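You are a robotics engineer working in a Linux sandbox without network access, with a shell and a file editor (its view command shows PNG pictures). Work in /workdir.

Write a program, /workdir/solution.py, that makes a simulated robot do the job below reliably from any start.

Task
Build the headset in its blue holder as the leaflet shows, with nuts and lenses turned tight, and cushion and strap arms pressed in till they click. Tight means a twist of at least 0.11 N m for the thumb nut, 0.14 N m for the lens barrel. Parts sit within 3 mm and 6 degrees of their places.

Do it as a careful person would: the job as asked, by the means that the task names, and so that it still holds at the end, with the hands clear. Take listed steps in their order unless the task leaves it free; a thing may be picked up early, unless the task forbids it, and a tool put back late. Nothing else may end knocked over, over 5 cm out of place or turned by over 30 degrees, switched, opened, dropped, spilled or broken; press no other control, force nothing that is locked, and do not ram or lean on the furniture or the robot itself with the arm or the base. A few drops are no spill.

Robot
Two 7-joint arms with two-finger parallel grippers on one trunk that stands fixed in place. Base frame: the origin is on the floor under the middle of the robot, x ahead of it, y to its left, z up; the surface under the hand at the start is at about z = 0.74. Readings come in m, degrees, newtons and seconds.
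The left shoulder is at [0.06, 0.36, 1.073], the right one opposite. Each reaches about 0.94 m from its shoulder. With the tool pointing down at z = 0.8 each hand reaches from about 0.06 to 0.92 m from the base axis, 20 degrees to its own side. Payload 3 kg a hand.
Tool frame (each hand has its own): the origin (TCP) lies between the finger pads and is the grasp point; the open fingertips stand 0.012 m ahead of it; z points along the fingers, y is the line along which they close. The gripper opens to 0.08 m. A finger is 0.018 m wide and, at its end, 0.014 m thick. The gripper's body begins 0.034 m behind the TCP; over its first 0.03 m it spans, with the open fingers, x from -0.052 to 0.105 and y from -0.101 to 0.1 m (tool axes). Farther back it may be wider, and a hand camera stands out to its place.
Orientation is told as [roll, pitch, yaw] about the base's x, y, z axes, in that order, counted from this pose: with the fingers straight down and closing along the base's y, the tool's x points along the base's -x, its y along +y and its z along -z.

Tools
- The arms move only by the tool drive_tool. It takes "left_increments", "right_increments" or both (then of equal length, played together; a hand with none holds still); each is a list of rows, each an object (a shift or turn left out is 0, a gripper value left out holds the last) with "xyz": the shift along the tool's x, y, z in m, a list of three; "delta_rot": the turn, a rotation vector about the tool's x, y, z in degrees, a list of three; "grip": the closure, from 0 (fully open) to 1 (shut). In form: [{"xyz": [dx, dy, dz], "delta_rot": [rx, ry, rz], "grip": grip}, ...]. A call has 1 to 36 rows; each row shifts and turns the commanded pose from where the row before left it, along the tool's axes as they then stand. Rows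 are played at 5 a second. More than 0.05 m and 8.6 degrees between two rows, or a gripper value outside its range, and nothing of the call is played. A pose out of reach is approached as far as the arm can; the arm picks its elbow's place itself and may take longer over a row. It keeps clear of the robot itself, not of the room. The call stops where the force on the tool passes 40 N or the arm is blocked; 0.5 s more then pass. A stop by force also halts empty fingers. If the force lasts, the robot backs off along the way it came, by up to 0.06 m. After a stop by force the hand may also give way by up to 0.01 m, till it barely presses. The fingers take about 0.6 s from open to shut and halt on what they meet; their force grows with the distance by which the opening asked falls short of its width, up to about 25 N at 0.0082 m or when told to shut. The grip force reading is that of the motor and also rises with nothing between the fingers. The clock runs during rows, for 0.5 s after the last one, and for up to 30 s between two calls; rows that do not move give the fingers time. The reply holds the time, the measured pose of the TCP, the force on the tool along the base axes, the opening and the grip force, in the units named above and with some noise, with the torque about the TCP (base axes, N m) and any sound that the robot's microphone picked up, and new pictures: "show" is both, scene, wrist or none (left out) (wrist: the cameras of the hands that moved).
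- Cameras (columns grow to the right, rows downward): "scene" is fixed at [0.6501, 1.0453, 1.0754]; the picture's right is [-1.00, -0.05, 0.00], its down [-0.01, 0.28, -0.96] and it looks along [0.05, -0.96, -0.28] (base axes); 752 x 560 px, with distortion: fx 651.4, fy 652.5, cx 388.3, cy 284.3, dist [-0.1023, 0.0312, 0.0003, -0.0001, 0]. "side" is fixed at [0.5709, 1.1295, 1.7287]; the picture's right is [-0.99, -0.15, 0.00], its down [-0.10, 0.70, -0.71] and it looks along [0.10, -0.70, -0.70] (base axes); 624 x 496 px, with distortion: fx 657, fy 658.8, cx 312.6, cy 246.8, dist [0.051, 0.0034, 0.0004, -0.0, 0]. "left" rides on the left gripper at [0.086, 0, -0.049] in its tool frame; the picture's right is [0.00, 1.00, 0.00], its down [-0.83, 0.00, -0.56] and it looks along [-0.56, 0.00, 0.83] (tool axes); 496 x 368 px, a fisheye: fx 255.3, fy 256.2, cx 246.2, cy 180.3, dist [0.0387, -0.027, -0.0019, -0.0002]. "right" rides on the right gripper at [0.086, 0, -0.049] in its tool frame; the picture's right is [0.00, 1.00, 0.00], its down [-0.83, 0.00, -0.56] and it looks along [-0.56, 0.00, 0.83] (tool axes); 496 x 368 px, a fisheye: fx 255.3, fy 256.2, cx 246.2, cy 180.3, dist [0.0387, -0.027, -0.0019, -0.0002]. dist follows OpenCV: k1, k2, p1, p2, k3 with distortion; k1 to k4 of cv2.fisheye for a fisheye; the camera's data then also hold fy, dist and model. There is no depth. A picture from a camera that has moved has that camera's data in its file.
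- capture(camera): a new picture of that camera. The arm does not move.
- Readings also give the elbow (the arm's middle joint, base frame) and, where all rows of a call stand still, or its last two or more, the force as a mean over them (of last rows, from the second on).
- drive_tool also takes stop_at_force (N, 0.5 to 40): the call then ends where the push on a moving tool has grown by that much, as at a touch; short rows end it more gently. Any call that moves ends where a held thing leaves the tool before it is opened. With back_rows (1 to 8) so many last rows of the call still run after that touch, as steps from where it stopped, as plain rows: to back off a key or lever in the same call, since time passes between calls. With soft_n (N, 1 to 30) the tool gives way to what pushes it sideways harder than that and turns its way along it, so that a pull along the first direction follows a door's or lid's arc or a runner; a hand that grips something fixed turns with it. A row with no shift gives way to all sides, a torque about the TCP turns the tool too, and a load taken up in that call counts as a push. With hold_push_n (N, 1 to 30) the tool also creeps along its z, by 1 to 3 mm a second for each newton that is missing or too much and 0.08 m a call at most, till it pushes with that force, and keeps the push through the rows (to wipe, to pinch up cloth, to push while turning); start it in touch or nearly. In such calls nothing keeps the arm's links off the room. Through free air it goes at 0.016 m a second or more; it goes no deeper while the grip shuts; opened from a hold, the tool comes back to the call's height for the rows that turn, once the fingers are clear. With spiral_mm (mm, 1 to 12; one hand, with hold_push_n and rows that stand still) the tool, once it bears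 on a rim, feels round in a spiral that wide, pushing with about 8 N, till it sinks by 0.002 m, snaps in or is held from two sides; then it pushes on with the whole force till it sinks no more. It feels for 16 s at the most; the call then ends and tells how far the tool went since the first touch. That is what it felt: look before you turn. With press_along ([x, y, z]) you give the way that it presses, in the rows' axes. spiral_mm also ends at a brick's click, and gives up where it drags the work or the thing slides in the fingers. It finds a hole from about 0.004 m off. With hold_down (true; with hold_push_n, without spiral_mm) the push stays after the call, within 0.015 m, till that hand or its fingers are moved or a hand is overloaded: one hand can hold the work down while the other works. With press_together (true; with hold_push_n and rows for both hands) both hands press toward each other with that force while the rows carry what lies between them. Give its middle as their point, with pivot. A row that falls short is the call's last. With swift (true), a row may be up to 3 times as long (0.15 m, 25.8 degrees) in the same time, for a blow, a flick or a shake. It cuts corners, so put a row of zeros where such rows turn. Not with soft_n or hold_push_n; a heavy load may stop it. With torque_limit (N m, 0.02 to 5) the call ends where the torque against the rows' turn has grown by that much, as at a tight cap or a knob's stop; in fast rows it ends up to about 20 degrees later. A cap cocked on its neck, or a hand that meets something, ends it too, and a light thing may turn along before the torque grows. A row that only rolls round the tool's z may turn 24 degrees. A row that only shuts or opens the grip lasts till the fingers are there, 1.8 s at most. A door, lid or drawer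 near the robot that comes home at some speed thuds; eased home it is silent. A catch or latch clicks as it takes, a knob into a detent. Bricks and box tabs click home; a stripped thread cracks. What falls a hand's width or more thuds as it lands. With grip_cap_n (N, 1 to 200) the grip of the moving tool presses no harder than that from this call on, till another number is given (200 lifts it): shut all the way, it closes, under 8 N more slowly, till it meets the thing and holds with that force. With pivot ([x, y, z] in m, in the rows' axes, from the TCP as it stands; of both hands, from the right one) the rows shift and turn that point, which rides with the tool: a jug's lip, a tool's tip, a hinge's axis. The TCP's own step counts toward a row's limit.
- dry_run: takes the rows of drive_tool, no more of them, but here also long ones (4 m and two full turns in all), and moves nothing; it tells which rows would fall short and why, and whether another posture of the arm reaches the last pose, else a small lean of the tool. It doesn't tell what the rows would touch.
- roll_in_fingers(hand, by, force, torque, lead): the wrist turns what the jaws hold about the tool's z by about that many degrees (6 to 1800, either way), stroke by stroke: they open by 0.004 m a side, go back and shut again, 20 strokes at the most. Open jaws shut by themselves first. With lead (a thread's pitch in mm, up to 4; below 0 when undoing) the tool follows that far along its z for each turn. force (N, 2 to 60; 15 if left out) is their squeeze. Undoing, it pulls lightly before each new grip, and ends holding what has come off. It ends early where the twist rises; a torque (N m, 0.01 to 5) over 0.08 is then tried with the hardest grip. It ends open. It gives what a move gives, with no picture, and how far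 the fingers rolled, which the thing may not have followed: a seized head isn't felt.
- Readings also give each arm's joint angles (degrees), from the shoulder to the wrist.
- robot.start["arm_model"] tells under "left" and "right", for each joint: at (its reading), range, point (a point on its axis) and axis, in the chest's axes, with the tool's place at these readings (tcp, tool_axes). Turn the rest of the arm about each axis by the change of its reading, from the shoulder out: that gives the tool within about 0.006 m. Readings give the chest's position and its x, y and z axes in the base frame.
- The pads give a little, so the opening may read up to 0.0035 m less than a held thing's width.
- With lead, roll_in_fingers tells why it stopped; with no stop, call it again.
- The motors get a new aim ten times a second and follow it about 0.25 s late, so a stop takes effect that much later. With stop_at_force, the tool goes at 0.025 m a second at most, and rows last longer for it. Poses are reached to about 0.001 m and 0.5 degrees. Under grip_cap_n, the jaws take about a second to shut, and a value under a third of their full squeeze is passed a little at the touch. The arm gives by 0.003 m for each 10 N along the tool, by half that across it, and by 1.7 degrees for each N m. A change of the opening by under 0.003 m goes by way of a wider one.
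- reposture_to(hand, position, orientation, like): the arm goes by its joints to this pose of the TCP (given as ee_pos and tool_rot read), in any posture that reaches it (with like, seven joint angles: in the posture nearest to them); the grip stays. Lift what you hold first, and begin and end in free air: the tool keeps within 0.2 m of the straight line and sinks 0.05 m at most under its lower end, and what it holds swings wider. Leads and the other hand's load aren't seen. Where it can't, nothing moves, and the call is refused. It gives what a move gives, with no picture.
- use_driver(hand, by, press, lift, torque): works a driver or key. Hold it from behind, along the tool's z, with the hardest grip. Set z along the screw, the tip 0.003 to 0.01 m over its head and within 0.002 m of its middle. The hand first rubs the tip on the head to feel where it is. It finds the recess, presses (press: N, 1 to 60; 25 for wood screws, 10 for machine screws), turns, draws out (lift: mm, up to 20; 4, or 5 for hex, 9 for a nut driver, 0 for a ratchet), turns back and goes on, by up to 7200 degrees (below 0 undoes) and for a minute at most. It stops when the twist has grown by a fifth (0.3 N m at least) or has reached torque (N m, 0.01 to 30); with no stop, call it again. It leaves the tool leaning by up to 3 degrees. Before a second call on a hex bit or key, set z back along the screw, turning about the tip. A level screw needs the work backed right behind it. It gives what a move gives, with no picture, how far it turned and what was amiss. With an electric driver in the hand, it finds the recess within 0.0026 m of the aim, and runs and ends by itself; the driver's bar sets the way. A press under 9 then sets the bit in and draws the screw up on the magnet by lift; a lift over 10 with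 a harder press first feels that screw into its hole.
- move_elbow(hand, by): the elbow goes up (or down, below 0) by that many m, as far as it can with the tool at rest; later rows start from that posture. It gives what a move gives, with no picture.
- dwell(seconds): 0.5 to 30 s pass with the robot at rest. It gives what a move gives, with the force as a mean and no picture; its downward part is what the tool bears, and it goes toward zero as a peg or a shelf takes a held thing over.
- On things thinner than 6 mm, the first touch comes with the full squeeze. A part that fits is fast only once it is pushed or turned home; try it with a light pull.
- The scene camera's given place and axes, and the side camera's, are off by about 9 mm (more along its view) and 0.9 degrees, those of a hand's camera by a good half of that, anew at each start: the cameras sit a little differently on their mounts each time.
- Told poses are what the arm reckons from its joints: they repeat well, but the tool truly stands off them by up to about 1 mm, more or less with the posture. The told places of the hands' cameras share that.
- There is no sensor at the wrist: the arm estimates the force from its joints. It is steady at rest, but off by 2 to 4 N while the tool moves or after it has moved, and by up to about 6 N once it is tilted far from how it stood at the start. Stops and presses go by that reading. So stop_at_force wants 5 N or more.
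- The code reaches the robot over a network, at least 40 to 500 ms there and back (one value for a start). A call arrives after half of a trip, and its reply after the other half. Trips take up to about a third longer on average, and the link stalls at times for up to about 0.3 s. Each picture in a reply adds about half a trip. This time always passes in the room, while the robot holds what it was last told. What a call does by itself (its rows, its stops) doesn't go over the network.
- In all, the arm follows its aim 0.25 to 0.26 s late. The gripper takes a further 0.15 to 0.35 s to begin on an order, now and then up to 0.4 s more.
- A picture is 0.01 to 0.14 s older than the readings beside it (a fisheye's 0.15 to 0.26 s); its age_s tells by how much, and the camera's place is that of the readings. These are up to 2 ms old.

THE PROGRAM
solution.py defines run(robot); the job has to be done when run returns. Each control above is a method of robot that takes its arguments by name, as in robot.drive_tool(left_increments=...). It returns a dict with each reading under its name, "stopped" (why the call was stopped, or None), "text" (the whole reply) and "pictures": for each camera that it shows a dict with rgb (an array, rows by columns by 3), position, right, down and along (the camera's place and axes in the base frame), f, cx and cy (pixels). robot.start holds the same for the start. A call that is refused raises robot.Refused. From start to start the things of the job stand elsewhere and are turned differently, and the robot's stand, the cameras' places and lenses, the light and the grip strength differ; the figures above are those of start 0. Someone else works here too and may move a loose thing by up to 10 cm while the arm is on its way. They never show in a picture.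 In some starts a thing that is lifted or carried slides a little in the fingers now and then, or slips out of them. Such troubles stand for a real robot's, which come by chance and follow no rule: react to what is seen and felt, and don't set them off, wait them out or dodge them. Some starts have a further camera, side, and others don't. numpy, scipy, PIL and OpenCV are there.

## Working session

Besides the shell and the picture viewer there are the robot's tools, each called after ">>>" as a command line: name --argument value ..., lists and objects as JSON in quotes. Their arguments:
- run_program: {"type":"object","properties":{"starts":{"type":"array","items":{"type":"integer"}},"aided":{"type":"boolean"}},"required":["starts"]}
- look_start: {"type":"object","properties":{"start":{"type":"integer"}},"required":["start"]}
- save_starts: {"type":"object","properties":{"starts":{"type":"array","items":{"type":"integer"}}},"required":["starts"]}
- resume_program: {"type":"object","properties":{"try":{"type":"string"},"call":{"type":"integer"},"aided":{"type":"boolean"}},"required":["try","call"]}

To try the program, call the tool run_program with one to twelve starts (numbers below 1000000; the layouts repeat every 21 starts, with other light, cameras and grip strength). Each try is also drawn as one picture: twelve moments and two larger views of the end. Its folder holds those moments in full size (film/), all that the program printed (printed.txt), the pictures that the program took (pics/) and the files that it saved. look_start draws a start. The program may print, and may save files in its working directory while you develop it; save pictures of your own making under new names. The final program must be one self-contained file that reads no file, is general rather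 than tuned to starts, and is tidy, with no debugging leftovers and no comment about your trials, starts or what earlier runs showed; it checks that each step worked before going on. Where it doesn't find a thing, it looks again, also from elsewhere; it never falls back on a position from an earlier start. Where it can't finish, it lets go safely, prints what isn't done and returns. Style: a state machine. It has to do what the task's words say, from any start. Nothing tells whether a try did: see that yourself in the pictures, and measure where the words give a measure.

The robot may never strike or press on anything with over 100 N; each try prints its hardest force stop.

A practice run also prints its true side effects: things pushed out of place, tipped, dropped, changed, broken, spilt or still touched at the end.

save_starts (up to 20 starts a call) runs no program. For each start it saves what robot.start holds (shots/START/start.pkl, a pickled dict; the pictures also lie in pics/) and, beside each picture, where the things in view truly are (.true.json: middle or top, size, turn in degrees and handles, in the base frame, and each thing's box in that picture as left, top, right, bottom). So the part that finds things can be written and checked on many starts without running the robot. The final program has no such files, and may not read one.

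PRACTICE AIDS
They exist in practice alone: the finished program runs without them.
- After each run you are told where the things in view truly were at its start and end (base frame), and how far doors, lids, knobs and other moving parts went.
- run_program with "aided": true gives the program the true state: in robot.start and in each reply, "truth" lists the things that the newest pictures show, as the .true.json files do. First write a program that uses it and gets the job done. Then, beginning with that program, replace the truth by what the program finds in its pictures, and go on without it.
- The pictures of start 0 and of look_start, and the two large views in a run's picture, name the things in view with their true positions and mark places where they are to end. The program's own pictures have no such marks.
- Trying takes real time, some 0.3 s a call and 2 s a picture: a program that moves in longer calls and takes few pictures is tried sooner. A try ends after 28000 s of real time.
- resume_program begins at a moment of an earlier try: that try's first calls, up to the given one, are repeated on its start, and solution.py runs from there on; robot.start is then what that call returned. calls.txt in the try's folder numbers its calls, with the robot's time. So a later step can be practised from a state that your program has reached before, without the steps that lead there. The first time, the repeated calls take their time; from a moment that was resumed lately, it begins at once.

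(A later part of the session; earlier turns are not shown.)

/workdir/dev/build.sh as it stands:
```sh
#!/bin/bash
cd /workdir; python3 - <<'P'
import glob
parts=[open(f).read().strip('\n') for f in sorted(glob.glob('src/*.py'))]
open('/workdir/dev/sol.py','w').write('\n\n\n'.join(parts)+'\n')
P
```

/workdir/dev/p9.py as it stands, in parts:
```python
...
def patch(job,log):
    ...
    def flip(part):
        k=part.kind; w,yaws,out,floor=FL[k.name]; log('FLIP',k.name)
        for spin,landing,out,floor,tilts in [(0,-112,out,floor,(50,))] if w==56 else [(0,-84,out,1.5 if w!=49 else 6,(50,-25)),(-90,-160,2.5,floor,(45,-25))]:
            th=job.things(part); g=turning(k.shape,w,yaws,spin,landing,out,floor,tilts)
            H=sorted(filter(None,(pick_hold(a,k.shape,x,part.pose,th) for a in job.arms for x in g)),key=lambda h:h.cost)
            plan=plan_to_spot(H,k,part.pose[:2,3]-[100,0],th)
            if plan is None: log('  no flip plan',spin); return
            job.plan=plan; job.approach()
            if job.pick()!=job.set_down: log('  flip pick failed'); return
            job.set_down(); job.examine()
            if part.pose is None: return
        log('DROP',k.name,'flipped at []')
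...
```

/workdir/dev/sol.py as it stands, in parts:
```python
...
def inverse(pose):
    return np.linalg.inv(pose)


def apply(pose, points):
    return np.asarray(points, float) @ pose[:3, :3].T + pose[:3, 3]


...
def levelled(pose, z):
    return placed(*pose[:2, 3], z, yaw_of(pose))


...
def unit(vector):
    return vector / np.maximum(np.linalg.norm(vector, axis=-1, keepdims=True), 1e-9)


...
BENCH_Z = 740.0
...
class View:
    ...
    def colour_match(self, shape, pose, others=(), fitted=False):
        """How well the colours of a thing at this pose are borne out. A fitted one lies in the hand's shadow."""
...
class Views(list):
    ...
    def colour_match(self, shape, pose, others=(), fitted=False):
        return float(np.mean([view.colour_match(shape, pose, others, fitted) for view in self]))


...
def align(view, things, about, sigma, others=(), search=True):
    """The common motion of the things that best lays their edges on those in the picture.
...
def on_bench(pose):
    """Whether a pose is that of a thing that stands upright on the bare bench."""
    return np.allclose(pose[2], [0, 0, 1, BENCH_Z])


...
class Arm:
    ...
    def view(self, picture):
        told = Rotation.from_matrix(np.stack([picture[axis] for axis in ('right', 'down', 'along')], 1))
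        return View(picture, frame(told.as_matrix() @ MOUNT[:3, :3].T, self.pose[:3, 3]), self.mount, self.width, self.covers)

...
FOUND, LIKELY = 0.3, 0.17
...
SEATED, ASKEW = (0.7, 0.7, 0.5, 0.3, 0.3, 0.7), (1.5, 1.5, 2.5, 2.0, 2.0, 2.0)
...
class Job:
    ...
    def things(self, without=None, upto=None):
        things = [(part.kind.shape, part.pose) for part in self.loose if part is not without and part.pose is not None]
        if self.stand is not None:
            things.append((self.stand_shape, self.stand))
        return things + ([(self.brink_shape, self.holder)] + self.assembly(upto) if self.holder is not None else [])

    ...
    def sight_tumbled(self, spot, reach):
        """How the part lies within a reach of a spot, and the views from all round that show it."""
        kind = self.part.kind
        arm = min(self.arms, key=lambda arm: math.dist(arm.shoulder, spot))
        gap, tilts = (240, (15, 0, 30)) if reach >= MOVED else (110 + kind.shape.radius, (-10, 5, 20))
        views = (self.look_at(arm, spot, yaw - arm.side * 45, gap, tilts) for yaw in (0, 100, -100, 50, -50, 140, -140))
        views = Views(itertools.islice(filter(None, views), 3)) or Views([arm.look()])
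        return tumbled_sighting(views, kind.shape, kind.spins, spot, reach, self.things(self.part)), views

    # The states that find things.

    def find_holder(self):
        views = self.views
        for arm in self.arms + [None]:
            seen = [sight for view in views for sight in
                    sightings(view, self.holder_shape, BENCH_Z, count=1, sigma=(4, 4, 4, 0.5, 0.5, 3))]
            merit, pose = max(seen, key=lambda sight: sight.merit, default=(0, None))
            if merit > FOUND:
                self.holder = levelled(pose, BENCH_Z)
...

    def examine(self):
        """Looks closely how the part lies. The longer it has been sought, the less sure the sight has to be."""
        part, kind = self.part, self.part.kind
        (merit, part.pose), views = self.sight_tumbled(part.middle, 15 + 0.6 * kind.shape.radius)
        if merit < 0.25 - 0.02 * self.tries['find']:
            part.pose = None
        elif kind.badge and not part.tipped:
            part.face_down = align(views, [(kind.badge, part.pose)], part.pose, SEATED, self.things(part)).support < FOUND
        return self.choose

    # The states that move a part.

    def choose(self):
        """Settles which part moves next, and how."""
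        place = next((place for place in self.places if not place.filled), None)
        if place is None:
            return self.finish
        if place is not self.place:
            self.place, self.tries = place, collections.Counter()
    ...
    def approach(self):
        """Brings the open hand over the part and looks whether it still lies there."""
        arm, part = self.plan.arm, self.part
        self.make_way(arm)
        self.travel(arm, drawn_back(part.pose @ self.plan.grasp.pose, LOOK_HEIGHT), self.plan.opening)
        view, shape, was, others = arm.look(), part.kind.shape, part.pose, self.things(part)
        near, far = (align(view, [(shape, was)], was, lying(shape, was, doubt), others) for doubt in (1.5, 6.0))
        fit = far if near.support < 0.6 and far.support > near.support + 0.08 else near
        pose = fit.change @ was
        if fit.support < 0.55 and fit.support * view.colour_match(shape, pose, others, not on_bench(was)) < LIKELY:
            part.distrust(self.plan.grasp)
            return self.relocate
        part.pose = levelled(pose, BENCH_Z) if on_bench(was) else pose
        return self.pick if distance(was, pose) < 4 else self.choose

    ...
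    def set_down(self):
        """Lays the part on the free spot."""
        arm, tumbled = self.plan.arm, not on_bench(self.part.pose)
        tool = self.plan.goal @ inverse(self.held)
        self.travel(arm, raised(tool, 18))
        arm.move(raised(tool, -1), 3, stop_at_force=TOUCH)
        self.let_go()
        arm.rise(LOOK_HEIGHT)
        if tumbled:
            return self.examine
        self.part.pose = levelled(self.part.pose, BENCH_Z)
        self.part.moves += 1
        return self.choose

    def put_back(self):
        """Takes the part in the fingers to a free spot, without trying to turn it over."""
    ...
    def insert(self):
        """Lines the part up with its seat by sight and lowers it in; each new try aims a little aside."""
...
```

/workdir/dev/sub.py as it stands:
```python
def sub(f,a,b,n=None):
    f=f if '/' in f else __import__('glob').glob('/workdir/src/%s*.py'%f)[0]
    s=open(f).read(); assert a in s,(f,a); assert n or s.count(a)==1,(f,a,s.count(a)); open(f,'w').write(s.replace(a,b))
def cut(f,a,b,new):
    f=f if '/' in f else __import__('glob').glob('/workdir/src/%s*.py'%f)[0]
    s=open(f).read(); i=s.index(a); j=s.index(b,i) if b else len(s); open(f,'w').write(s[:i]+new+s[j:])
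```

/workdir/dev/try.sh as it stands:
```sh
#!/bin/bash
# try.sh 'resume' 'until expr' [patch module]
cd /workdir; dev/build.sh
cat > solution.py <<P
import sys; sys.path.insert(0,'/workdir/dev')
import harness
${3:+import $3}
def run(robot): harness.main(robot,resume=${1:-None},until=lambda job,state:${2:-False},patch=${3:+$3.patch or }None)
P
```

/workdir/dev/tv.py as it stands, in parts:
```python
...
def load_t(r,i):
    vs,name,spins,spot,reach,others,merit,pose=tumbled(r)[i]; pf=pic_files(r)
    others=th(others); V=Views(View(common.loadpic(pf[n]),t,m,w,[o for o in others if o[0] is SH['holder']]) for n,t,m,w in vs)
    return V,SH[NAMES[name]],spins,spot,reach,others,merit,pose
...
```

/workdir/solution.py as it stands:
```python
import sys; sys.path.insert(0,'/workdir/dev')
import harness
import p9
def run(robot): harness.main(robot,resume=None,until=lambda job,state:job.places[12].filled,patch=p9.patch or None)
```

>>> run_program --starts '[45,52]' --aided true

```text
start 45: the program ran to its end; ended at 1873 s after 602 calls; force stops 0; side effects: none; picture: runs/043_start45/film.png
truly, at the start (base frame, m): main board middle [0.76, 0.235, 0.746], turned -107.0 degrees; flat battery middle [0.625, 0.071, 0.745], turned -50.0 degrees; cooling fan middle [0.605, 0.178, 0.745], turned -91.0 degrees; screen carrier middle [0.879, 0.068, 0.749], turned 91.0 degrees; visor housing middle [0.862, -0.34, 0.757], turned -91.0 degrees; camera module middle [0.673, 0.253, 0.748], turned 91.0 degrees; eye screen middle [0.59, 0.324, 0.745], turned 97.0 degrees; camera module middle [0.643, 0.323, 0.748], turned -155.0 degrees; eye screen middle [0.897, 0.267, 0.745], turned -108.0 degrees; thumb nut middle [0.771, -0.454, 0.748], turned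 -144.0 degrees; lens barrel middle [0.593, -0.189, 0.751], turned 76.0 degrees; strap arm middle [0.573, -0.081, 0.745], turned 79.0 degrees; thumb nut middle [0.627, -0.562, 0.748], turned -114.0 degrees; lens barrel middle [0.723, -0.513, 0.751], turned 66.0 degrees; strap arm middle [0.655, -0.06, 0.745], turned -97.0 degrees; face cushion middle [0.7, -0.284, 0.767], turned -95.0 degrees
truly, at the end (base frame, m): main board middle [0.766, -0.049, 0.762], turned -89.0 degrees; flat battery middle [0.765, -0.01, 0.763], turned -88.0 degrees; cooling fan middle [0.767, -0.088, 0.763], turned -178.0 degrees; screen carrier middle [0.766, -0.049, 0.767], turned -89.0 degrees; visor housing middle [0.76, -0.049, 0.779], turned -89.0 degrees; camera module middle [0.727, -0.097, 0.76], turned 89.0 degrees; eye screen middle [0.571, 0.328, 0.762], turned -90.0 degrees; camera module middle [0.726, -0.003, 0.76], turned 1.0 degrees; eye screen middle [0.766, -0.017, 0.778], turned -179.0 degrees; thumb nut middle [0.759, 0.024, 0.796], turned 82.0 degrees; lens barrel middle [0.767, -0.017, 0.797], turned -104.0 degrees; strap arm middle [0.573, -0.081, 0.745], turned 79.0 degrees; thumb nut middle [0.761, -0.122, 0.796], turned -56.0 degrees; lens barrel middle [0.768, -0.081, 0.797], turned 112.0 degrees; strap arm middle [0.59, -0.329, 0.745], turned -90.0 degrees; face cushion middle [0.7, -0.284, 0.767], turned -95.0 degrees
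Giving up: no hand can take the eye screen.
done ['right lens barrel'] calls 602 real 1324

start 52: the program ran to its end; ended at 1902 s after 580 calls; force stops 0; side effects: none; picture: runs/043_start52/film.png
truly, at the start (base frame, m): main board middle [0.778, 0.155, 0.746], turned 80.0 degrees; flat battery middle [0.57, 0.148, 0.745], turned -77.0 degrees; cooling fan middle [0.652, 0.27, 0.745], turned 164.0 degrees; screen carrier middle [0.879, 0.313, 0.749], turned 171.0 degrees; visor housing middle [0.907, -0.366, 0.757], turned 173.0 degrees; camera module middle [0.548, -0.02, 0.748], turned -125.0 degrees; eye screen middle [0.717, 0.439, 0.745], turned -128.0 degrees; camera module middle [0.73, 0.312, 0.748], turned -27.0 degrees; eye screen middle [0.57, 0.238, 0.745], turned 80.0 degrees; thumb nut middle [0.722, -0.213, 0.748], turned 5.0 degrees; lens barrel middle [0.82, -0.246, 0.751], turned -72.0 degrees; strap arm middle [0.588, -0.079, 0.745], turned 90.0 degrees; thumb nut middle [0.535, -0.301, 0.748], turned 86.0 degrees; lens barrel middle [0.623, -0.289, 0.751], turned -63.0 degrees; strap arm middle [0.64, -0.025, 0.745], turned -88.0 degrees; face cushion middle [0.657, -0.439, 0.767], turned 45.0 degrees
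truly, at the end (base frame, m): main board middle [0.766, -0.049, 0.762], turned -90.0 degrees; flat battery middle [0.766, -0.01, 0.763], turned -90.0 degrees; cooling fan middle [0.766, -0.088, 0.763], turned 90.0 degrees; screen carrier middle [0.766, -0.049, 0.767], turned -90.0 degrees; visor housing middle [0.76, -0.05, 0.779], turned -90.0 degrees; camera module middle [0.726, -0.003, 0.76], turned -89.0 degrees; eye screen middle [0.591, 0.168, 0.762], turned -180.0 degrees; camera module middle [0.726, -0.097, 0.76], turned 91.0 degrees; eye screen middle [0.767, -0.018, 0.778], turned 90.0 degrees; thumb nut middle [0.759, 0.023, 0.796], turned -135.0 degrees; lens barrel middle [0.767, -0.081, 0.797], turned -86.0 degrees; strap arm middle [0.588, -0.079, 0.745], turned 90.0 degrees; thumb nut middle [0.76, -0.123, 0.796], turned 126.0 degrees; lens barrel middle [0.766, -0.017, 0.797], turned -2.0 degrees; strap arm middle [0.629, -0.21, 0.745], turned 150.0 degrees; face cushion middle [0.657, -0.439, 0.767], turned 45.0 degrees
Giving up: no hand can take the eye screen.
done ['right lens barrel'] calls 580 real 1299
```

```bash
cd /workdir; python3 dev/dr.py 43
```

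```text
043_start45
  FLIP battery  <0 m.43 t90/90 z24> <1 m.60 t180/180 z5> 
  DROP battery  app165 set <2 m.41 t90/90 z24> app182 set <3 m.55 t0f/0 z5> app200 car ins ins OK 
  FLIP screen  <4 m.20 t89/90 z22> app255 car ins ins OK <12 m.29 t180/90 z22 OFF416> <14 m.25 t132/0 z38 OFF74> <16 m.35 t180/0 z38 OFF67> <18 m.38 t179/0 z38 OFF64> !Giving up: no hand can take the eye scre !SKIP right eye screen 
  FLIP barrel  <19 m.40 t90/90 z25> <20 m.53 t180/180 z11> 
  DROP barrel  app548 set <21 m.44 t0f/0 z11> app565 car ins ins OK 
043_start52
  FLIP fan  <0 m.52 t90/90 z20> <1 m.50 t180/180 z5> 
  DROP fan  app152 set <2 m.51 t90/90 z20> app174 set <3 m.66 t0f/0 z5> app191 car ins ins OK 
  FLIP carrier  <4 m.35 t180/180 z9> 
  DROP carrier  app257 set <5 m.46 t0f/0 z9> app281 car ins ins OK 
  FLIP screen  <6 m.16 t90/90 z22> sea sea <14 m.26 t180/90 z22 OFF243> app429 app431 !Giving up: no hand can take the eye scre !SKIP right eye screen app433 set app445 car ins ins OK 
```

```bash
cd /workdir; cat dev/tv.py; grep -n "TUMBLED" runs/043_start45/log.txt | sed -n 5p;  grep -n "TUMBLED" runs/043_start52/log.txt | sed -n 7p; grep -n "def screen_shape" -A16 src/30_models.py; sed -n 1,60p src/20_shape.py
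```

```text
"""tv.py RUN:index ... overlays of the tumbled sightings"""
import sys; sys.path.insert(0,'/workdir/dev')
from fv import *
def tumbled(r): return pickle.load(open(run_dir(r)+'/tumbled.pkl','rb'))
def load_t(r,i):
    vs,name,spins,spot,reach,others,merit,pose=tumbled(r)[i]; pf=pic_files(r)
    others=th(others); V=Views(View(common.loadpic(pf[n]),t,m,w,[o for o in others if o[0] is SH['holder']]) for n,t,m,w in vs)
    return V,SH[NAMES[name]],spins,spot,reach,others,merit,pose
def crop(v,sh,pose,size):
    c=v.project(apply(pose,sh.middle)); r=max(12,(sh.radius+8)*255/np.linalg.norm(v.eye-pose[:3,3])); k=size/2/r
    M=np.array([[k,0,size/2-k*c[0]],[0,k,size/2-k*c[1]]]); return cv2.warpAffine((255*(v.rgb[:,:,::-1]/255.)**.8).astype(np.uint8),M,(size,size),flags=cv2.INTER_CUBIC),M
if __name__=='__main__':
    ims=[]; size=int(sys.argv[1])
    for a in sys.argv[2:]:
        r,i=a.split(':'); V,sh,spins,spot,reach,others,merit,pose=load_t(r,int(i.rstrip('r')))
        for v in V:
            im,M=crop(v,sh,pose,size)
            if not i.endswith('r'):
                for p in v.project(v.edges([(sh,pose)],others)[:,:3]): cv2.circle(im,tuple(np.round(M@[*p,1]).astype(int).tolist()),1,(0,255,0),-1)
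            cv2.putText(im,a,(2,11),0,.4,(0,255,255),1); ims.append(im)
    montage(ims,1500//size,'/workdir/v/a.png')
428:     TUMBLED [251, 253, 255] eye screen merit 0.20 NEAR [571.9 327.4 760.8] yaw -90 tilt 89
575:     TUMBLED [348, 350, 352] eye screen merit 0.16 NEAR [591.4 168.1 760.9] yaw -90 tilt 90
107:def screen_shape():
108-    shape = Shape(2.5, 90)
109-    shape.prism(rectangle(0, 0, 44, 44), 0, 9, top=0.4, crease=0.4)
110-    shape.mark(rectangle(0, 0, 40.5, 40.5), 9, -1)
111-    shape.swatch('navy', grid(0, 0, 32, 32, 4, 4), 9)
112-    shape.body_colour('label', around(rectangle(0, 0, 39, 39), 16), 4.5)
113-    shape.swatch('bench', around(rectangle(0, 0, 64, 64), 8), 0)
114-    return shape.finish()
115-
116-
117-def housing_shape():
118-    shape = Shape(3.5)
119-    eyes = [circle(side * EYE[0], EYE[1], 21.3) for side in (-1, 1)]
120-    shape.prism(VISOR, 0, 34, [inset(VISOR, 2.7)], sign=1, sides=0.3, foot=0.1)
121-    shape.walls(inset(VISOR, 2.7)[::-1], 25.9, 34, sign=1, crease=0.3, sides=0)
122-    shape.bulk(VISOR, 22, 25.5, eyes)
123-    for side, eye in zip((-1, 1), eyes):
# ---------------------------------------------------------------- models of things

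UP, UNDER, NOWHERE = (0, 0, 1), (0, 0, -1), (0, 0, 0)


class Shape:
    """A rigid thing in its own frame: upright prisms, and the edges a camera sees of them.

    An edge's sign is 1 where the thing's side of it is the brighter, -1 where it is the
    darker and 0 where that depends on the light.
    """

    BORDER = 40.0

    def __init__(self, spacing, period=360, cell=0.5):
        """spacing lies between edge samples; after a turn by the period (0: any) it is the same."""
        self.spacing, self.period, self.cell = spacing, period, cell
        self.samples, self.prisms, self.swatches, self.body = [], [], {}, {}

    def line(self, a, b, sign=0, weight=1.0, seen=NOWHERE, unseen=NOWHERE, bulge=0.0):
        """A straight edge that counts while one face looks toward the camera and another away.

        With a bulge it is the right-hand outline of a rod of that radius.
        """
        a, b = np.array(a, float), np.array(b, float)
        length = np.linalg.norm(b - a)
        margin = 1.0 if length > 9 else 0.0
        count = max(1, round((length - 2 * margin) / self.spacing)) if weight else 0
        for s in margin + (np.arange(count) + 0.5) / max(count, 1) * (length - 2 * margin):
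            self.samples.append([*(a + (b - a) * s / length), *((b - a) / length), sign, weight, *seen, *unseen, bulge])

    def mark(self, outline, z, sign=0, weight=1.0, face=UP):
        """A level outline, with the thing on the left of its way."""
        for a, b in zip(outline, np.roll(outline, -1, 0)):
            self.line([*a, z], [*b, z], sign, weight, face)

    def walls(self, outline, low, high, sign=0, top=1.0, crease=0.5, sides=0.5, foot=0.5):
        """The edges of upright walls, weighted by kind; a crease is a top edge over a wall in view."""
        ends = np.roll(outline, -1, 0)
        along = unit(ends - outline)
        outward = np.c_[along[:, 1], -along[:, 0], np.zeros(len(along))]
        for a, b, before, face in zip(outline, ends, np.roll(outward, 1, 0), outward):
            self.line([*a, high], [*b, high], sign, top, UP, face)
            self.line([*a, high], [*b, high], 1, crease, UP, -face)
            self.line([*a, low], [*b, low], min(sign, 0), foot, face)
            self.line([*a, low], [*a, high], min(sign, 0), sides, before, face)
            self.line([*a, high], [*a, low], min(sign, 0), sides, face, before)
            self.line([*b, high], [*a, high], min(sign, 0), foot, face, UP)
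            self.line([*b, low], [*a, low], min(sign, 0), foot, UNDER, face)

    def prism(self, outline, low, high, holes=(), **edges):
        """A solid with the edges of its outer walls."""
        self.bulk(outline, low, high, holes)
        self.walls(outline, low, high, **edges)

    def bulk(self, outline, low, high, holes=()):
        """A solid that hides and obstructs."""
        self.prisms.append((low, high, outline, holes))

    def swatch(self, colour, points, z):
```

```bash
cd /workdir; python3 dev/tv.py 250 43_45:4r 43_45:4 43_52:6r 43_52:6; python3 - <<'E'
import sys; sys.path.insert(0,'/workdir/dev')
from tv import *
for r,i in (('43_45',4),('43_52',6)):
    V,sh,spins,spot,reach,others,merit,pose=load_t(r,i)
    print(align(V,[(sh,pose)],pose,(.3,)*6,others,False).support,[(round(v.colour_match(sh,pose,others,True),2),unit(apply(inverse(pose),v.eye))[2].round(2),round(align(v,[(sh,pose)],pose,(.3,)*6,others,False).support,2)) for v in V])
E
```

```text
0.49838604710225787 [(0.16, np.float64(-0.55), 0.57), (0.31, np.float64(0.6), 0.55), (0.12, np.float64(-0.43), 0.39)]
0.5276520857987089 [(0.08, np.float64(-0.51), 0.59), (0.22, np.float64(0.59), 0.58), (0.06, np.float64(-0.45), 0.39)]
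```

View /workdir/v/a.png

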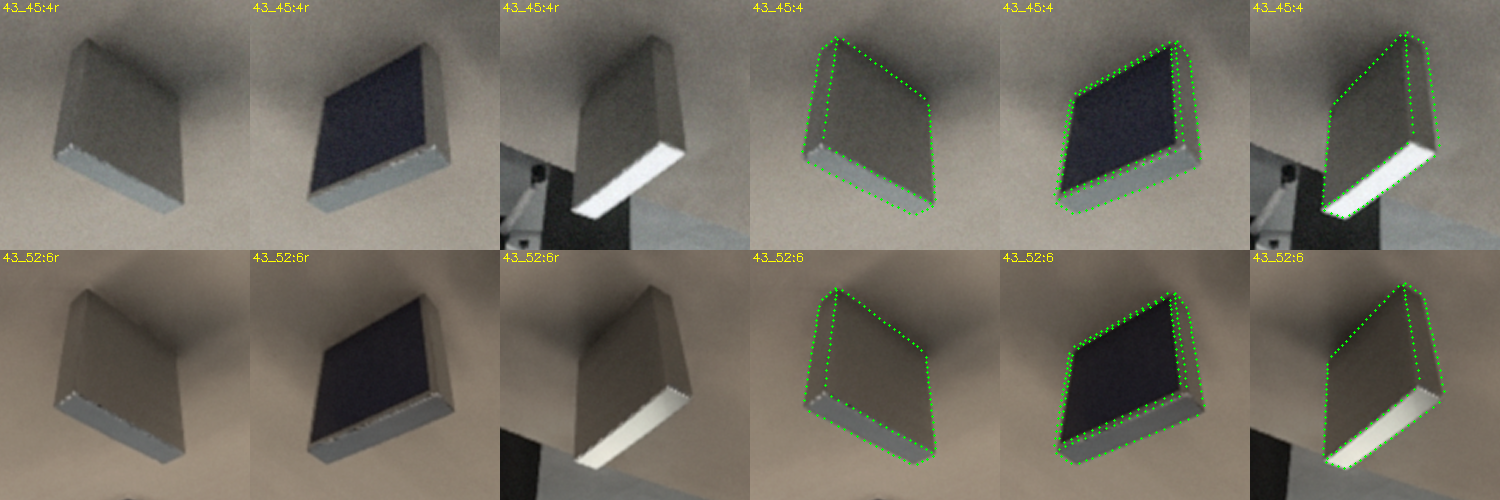

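```bash
cd /workdir; python3 - <<'E'
import sys; sys.path.insert(0,'dev')
from sub import *
cut('70',"    def examine(self):\n","    # The states that move a part.",'''    def examine(self):
        """Looks whether the part is really there. The longer it has been sought, the less sure the sight has to be."""
        if self.sight_closely() < 0.25 - 0.02 * self.tries['find']:
            self.part.pose = None
        return self.choose

''')
sub('70',"""    # The states that find things.
""",'''    def sight_closely(self):
        """Corrects how the part lies, and which face is up; tells how sure that is."""
        part, kind = self.part, self.part.kind
        (merit, part.pose), views = self.sight_tumbled(part.middle, 15 + 0.6 * kind.shape.radius)
        if kind.badge and not part.tipped:
            part.face_down = align(views, [(kind.badge, part.pose)], part.pose, SEATED, self.things(part)).support < FOUND
        return merit

    # The states that find things.
''')
sub('70',"""        if tumbled:
            return self.examine
        self.part.pose = levelled(self.part.pose, BENCH_Z)
        self.part.moves += 1
        return self.choose
""","""        if tumbled:
            self.sight_closely()
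        else:
            self.part.pose = levelled(self.part.pose, BENCH_Z)
            self.part.moves += 1
        return self.choose
""")
sub('70',"""        if fit.support < 0.55 and fit.support * view.colour_match(shape, pose, others, not on_bench(was)) < LIKELY:
""","""        colours = view.colour_match(shape, pose, others) if on_bench(was) else 0.6
        if fit.support < 0.55 and fit.support * colours < LIKELY:
""")
sub('/workdir/dev/p9.py',"job.set_down(); job.examine()","job.set_down(); job.sight_closely()")
E
echo '{"*":[8,1,3],"from":0.1}' > dev/drops.json; dev/try.sh None False p9
```

```text
(no output)
```

>>> run_program --starts '[45,52,48,50]' --aided true

```text
start 45: the program ran to its end; ended at 1755 s after 634 calls; force stops 0; side effects: none; picture: runs/044_start45/film.png
truly, at the start (base frame, m): main board middle [0.76, 0.235, 0.746], turned -107.0 degrees; flat battery middle [0.625, 0.071, 0.745], turned -50.0 degrees; cooling fan middle [0.605, 0.178, 0.745], turned -91.0 degrees; screen carrier middle [0.879, 0.068, 0.749], turned 91.0 degrees; visor housing middle [0.862, -0.34, 0.757], turned -91.0 degrees; camera module middle [0.673, 0.253, 0.748], turned 91.0 degrees; eye screen middle [0.59, 0.324, 0.745], turned 97.0 degrees; camera module middle [0.643, 0.323, 0.748], turned -155.0 degrees; eye screen middle [0.897, 0.267, 0.745], turned -108.0 degrees; thumb nut middle [0.771, -0.454, 0.748], turned -144.0 degrees; lens barrel middle [0.593, -0.189, 0.751], turned 76.0 degrees; strap arm middle [0.573, -0.081, 0.745], turned 79.0 degrees; thumb nut middle [0.627, -0.562, 0.748], turned -114.0 degrees; lens barrel middle [0.723, -0.513, 0.751], turned 66.0 degrees; strap arm middle [0.655, -0.06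, 0.745], turned -97.0 degrees; face cushion middle [0.7, -0.284, 0.767], turned -95.0 degrees
truly, at the end (base frame, m): main board middle [0.766, -0.05, 0.762], turned -89.0 degrees; flat battery middle [0.765, -0.01, 0.763], turned -89.0 degrees; cooling fan middle [0.767, -0.088, 0.763], turned -179.0 degrees; screen carrier middle [0.766, -0.05, 0.767], turned -89.0 degrees; visor housing middle [0.76, -0.05, 0.779], turned -89.0 degrees; camera module middle [0.726, -0.003, 0.76], turned 91.0 degrees; eye screen middle [0.767, -0.018, 0.778], turned 1.0 degrees; camera module middle [0.727, -0.097, 0.76], turned -179.0 degrees; eye screen middle [0.768, -0.081, 0.778], turned -179.0 degrees; thumb nut middle [0.761, -0.123, 0.796], turned -10.0 degrees; lens barrel middle [0.767, -0.018, 0.797], turned -122.0 degrees; strap arm middle [0.759, 0.05, 0.833], turned -89.0 degrees; thumb nut middle [0.681, -0.049, 0.747], turned -87.0 degrees; lens barrel middle [0.768, -0.082, 0.797], turned 111.0 degrees; strap arm middle [0.762, -0.149, 0.833], turned 91.0 degrees; face cushion middle [0.76, -0.05, 0.818], turned -89.0 degrees
Giving up: no hand can take the thumb nut.
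The headset is built.
done ['right strap arm'] calls 634 real 1327

start 52: the program ran to its end; ended at 3589 s after 1033 calls; force stops 0; side effects: hs cushion on the floor; picture: runs/044_start52/film.png
truly, at the start (base frame, m): main board middle [0.778, 0.155, 0.746], turned 80.0 degrees; flat battery middle [0.57, 0.148, 0.745], turned -77.0 degrees; cooling fan middle [0.652, 0.27, 0.745], turned 164.0 degrees; screen carrier middle [0.879, 0.313, 0.749], turned 171.0 degrees; visor housing middle [0.907, -0.366, 0.757], turned 173.0 degrees; camera module middle [0.548, -0.02, 0.748], turned -125.0 degrees; eye screen middle [0.717, 0.439, 0.745], turned -128.0 degrees; camera module middle [0.73, 0.312, 0.748], turned -27.0 degrees; eye screen middle [0.57, 0.238, 0.745], turned 80.0 degrees; thumb nut middle [0.722, -0.213, 0.748], turned 5.0 degrees; lens barrel middle [0.82, -0.246, 0.751], turned -72.0 degrees; strap arm middle [0.588, -0.079, 0.745], turned 90.0 degrees; thumb nut middle [0.535, -0.301, 0.748], turned 86.0 degrees; lens barrel middle [0.623, -0.289, 0.751], turned -63.0 degrees; strap arm middle [0.64, -0.025, 0.745], turned -88.0 degrees; face cushion middle [0.657, -0.439, 0.767], turned 45.0 degrees
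truly, at the end (base frame, m): main board middle [0.766, -0.051, 0.762], turned -90.0 degrees; flat battery middle [0.766, -0.012, 0.763], turned -90.0 degrees; cooling fan middle [0.766, -0.09, 0.763], turned 0.0 degrees; screen carrier middle [0.766, -0.051, 0.767], turned -90.0 degrees; visor housing middle [0.76, -0.051, 0.779], turned -89.0 degrees; camera module middle [0.725, -0.004, 0.76], turned -89.0 degrees; eye screen middle [0.767, -0.083, 0.778], turned 90.0 degrees; camera module middle [0.73, -0.123, 0.76], turned 180.0 degrees; eye screen middle [0.767, -0.019, 0.778], turned 90.0 degrees; thumb nut middle [0.759, 0.022, 0.796], turned -147.0 degrees; lens barrel middle [0.767, -0.083, 0.797], turned 139.0 degrees; strap arm middle [0.761, -0.15, 0.833], turned -90.0 degrees; thumb nut middle [0.76, -0.124, 0.796], turned 88.0 degrees; lens barrel middle [0.767, -0.019, 0.797], turned -11.0 degrees; strap arm middle [0.759, 0.049, 0.833], turned -90.0 degrees; face cushion middle [0.166, -0.42, 0.027], turned 147.0 degrees
Giving up: too many tries to find the face cushion.
The headset is built.
done ['right strap arm'] calls 1033 real 2515

start 48: the program ran to its end; ended at 1802 s after 616 calls; force stops 0; side effects: none; picture: runs/044_start48/film.png
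truly, at the start (base frame, m): main board middle [0.751, 0.325, 0.746], turned -87.0 degrees; flat battery middle [0.738, 0.502, 0.745], turned 138.0 degrees; cooling fan middle [0.605, 0.411, 0.745], turned 136.0 degrees; screen carrier middle [0.841, 0.291, 0.749], turned -80.0 degrees; visor housing middle [0.837, -0.296, 0.757], turned -101.0 degrees; camera module middle [0.654, 0.231, 0.748], turned 157.0 degrees; eye screen middle [0.59, 0.328, 0.745], turned 7.0 degrees; camera module middle [0.852, 0.425, 0.748], turned -45.0 degrees; eye screen middle [0.583, 0.173, 0.745], turned 152.0 degrees; thumb nut middle [0.585, -0.382, 0.748], turned -146.0 degrees; lens barrel middle [0.642, -0.098, 0.751], turned -100.0 degrees; strap arm middle [0.586, 0.039, 0.745], turned 87.0 degrees; thumb nut middle [0.557, -0.282, 0.748], turned -123.0 degrees; lens barrel middle [0.567, -0.226, 0.751], turned -94.0 degrees; strap arm middle [0.646, 0.098, 0.745], turned -89.0 degrees; face cushion middle [0.69, -0.24, 0.767], turned -85.0 degrees
truly, at the end (base frame, m): main board middle [0.767, 0.05, 0.762], turned -89.0 degrees; flat battery middle [0.767, 0.089, 0.763], turned 91.0 degrees; cooling fan middle [0.768, 0.011, 0.763], turned 1.0 degrees; screen carrier middle [0.767, 0.051, 0.767], turned -89.0 degrees; visor housing middle [0.76, 0.051, 0.779], turned -89.0 degrees; camera module middle [0.728, 0.003, 0.76], turned 1.0 degrees; eye screen middle [0.768, 0.082, 0.778], turned 1.0 degrees; camera module middle [0.726, 0.098, 0.76], turned -89.0 degrees; eye screen middle [0.769, 0.019, 0.778], turned 91.0 degrees; thumb nut middle [0.76, 0.124, 0.796], turned -179.0 degrees; lens barrel middle [0.767, 0.083, 0.797], turned 95.0 degrees; strap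 arm middle [0.672, 0.026, 0.745], turned 144.0 degrees; thumb nut middle [0.689, -0.12, 0.748], turned -97.0 degrees; lens barrel middle [0.768, 0.019, 0.797], turned -120.0 degrees; strap arm middle [0.759, 0.15, 0.833], turned -90.0 degrees; face cushion middle [0.76, 0.051, 0.818], turned -90.0 degrees
Giving up: no hand can take the thumb nut.
Giving up: no hand can take the strap arm.
The headset is built.
done ['right strap arm'] calls 616 real 1344

start 50: the program ran to its end; ended at 2042 s after 700 calls; force stops 0; side effects: none; picture: runs/044_start50/film.png
truly, at the start (base frame, m): main board middle [0.739, 0.405, 0.746], turned -81.0 degrees; flat battery middle [0.78, 0.274, 0.745], turned -129.0 degrees; cooling fan middle [0.623, 0.485, 0.745], turned -20.0 degrees; screen carrier middle [0.939, 0.378, 0.749], turned 96.0 degrees; visor housing middle [0.851, -0.192, 0.757], turned 99.0 degrees; camera module middle [0.641, 0.182, 0.748], turned -94.0 degrees; eye screen middle [0.574, 0.308, 0.745], turned -180.0 degrees; camera module middle [0.578, 0.209, 0.748], turned -177.0 degrees; eye screen middle [0.657, 0.313, 0.745], turned -81.0 degrees; thumb nut middle [0.597, -0.285, 0.748], turned 103.0 degrees; lens barrel middle [0.558, -0.048, 0.751], turned 112.0 degrees; strap arm middle [0.549, 0.092, 0.745], turned 95.0 degrees; thumb nut middle [0.574, -0.179, 0.748], turned -83.0 degrees; lens barrel middle [0.714, -0.056, 0.751], turned 126.0 degrees; strap arm middle [0.628, 0.077, 0.745], turned -88.0 degrees; face cushion middle [0.711, -0.204, 0.767], turned -89.0 degrees
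truly, at the end (base frame, m): main board middle [0.767, 0.099, 0.762], turned -90.0 degrees; flat battery middle [0.767, 0.138, 0.763], turned -90.0 degrees; cooling fan middle [0.767, 0.06, 0.763], turned 180.0 degrees; screen carrier middle [0.767, 0.099, 0.767], turned -90.0 degrees; visor housing middle [0.76, 0.1, 0.779], turned -90.0 degrees; camera module middle [0.727, 0.147, 0.76], turned 90.0 degrees; eye screen middle [0.768, 0.067, 0.778], turned 180.0 degrees; camera module middle [0.727, 0.053, 0.76], turned 0.0 degrees; eye screen middle [0.768, 0.131, 0.778], turned -90.0 degrees; thumb nut middle [0.691, -0.034, 0.747], turned 173.0 degrees; lens barrel middle [0.767, 0.132, 0.797], turned -26.0 degrees; strap arm middle [0.76, 0.2, 0.833], turned 90.0 degrees; thumb nut middle [0.76, 0.173, 0.796], turned -16.0 degrees; lens barrel middle [0.768, 0.068, 0.797], turned 74.0 degrees; strap arm middle [0.761, 0.001, 0.833], turned 90.0 degrees; face cushion middle [0.76, 0.1, 0.818], turned -90.0 degrees
Giving up: no hand can take the thumb nut.
The headset is built.
done ['right strap arm'] calls 700 real 1501
```

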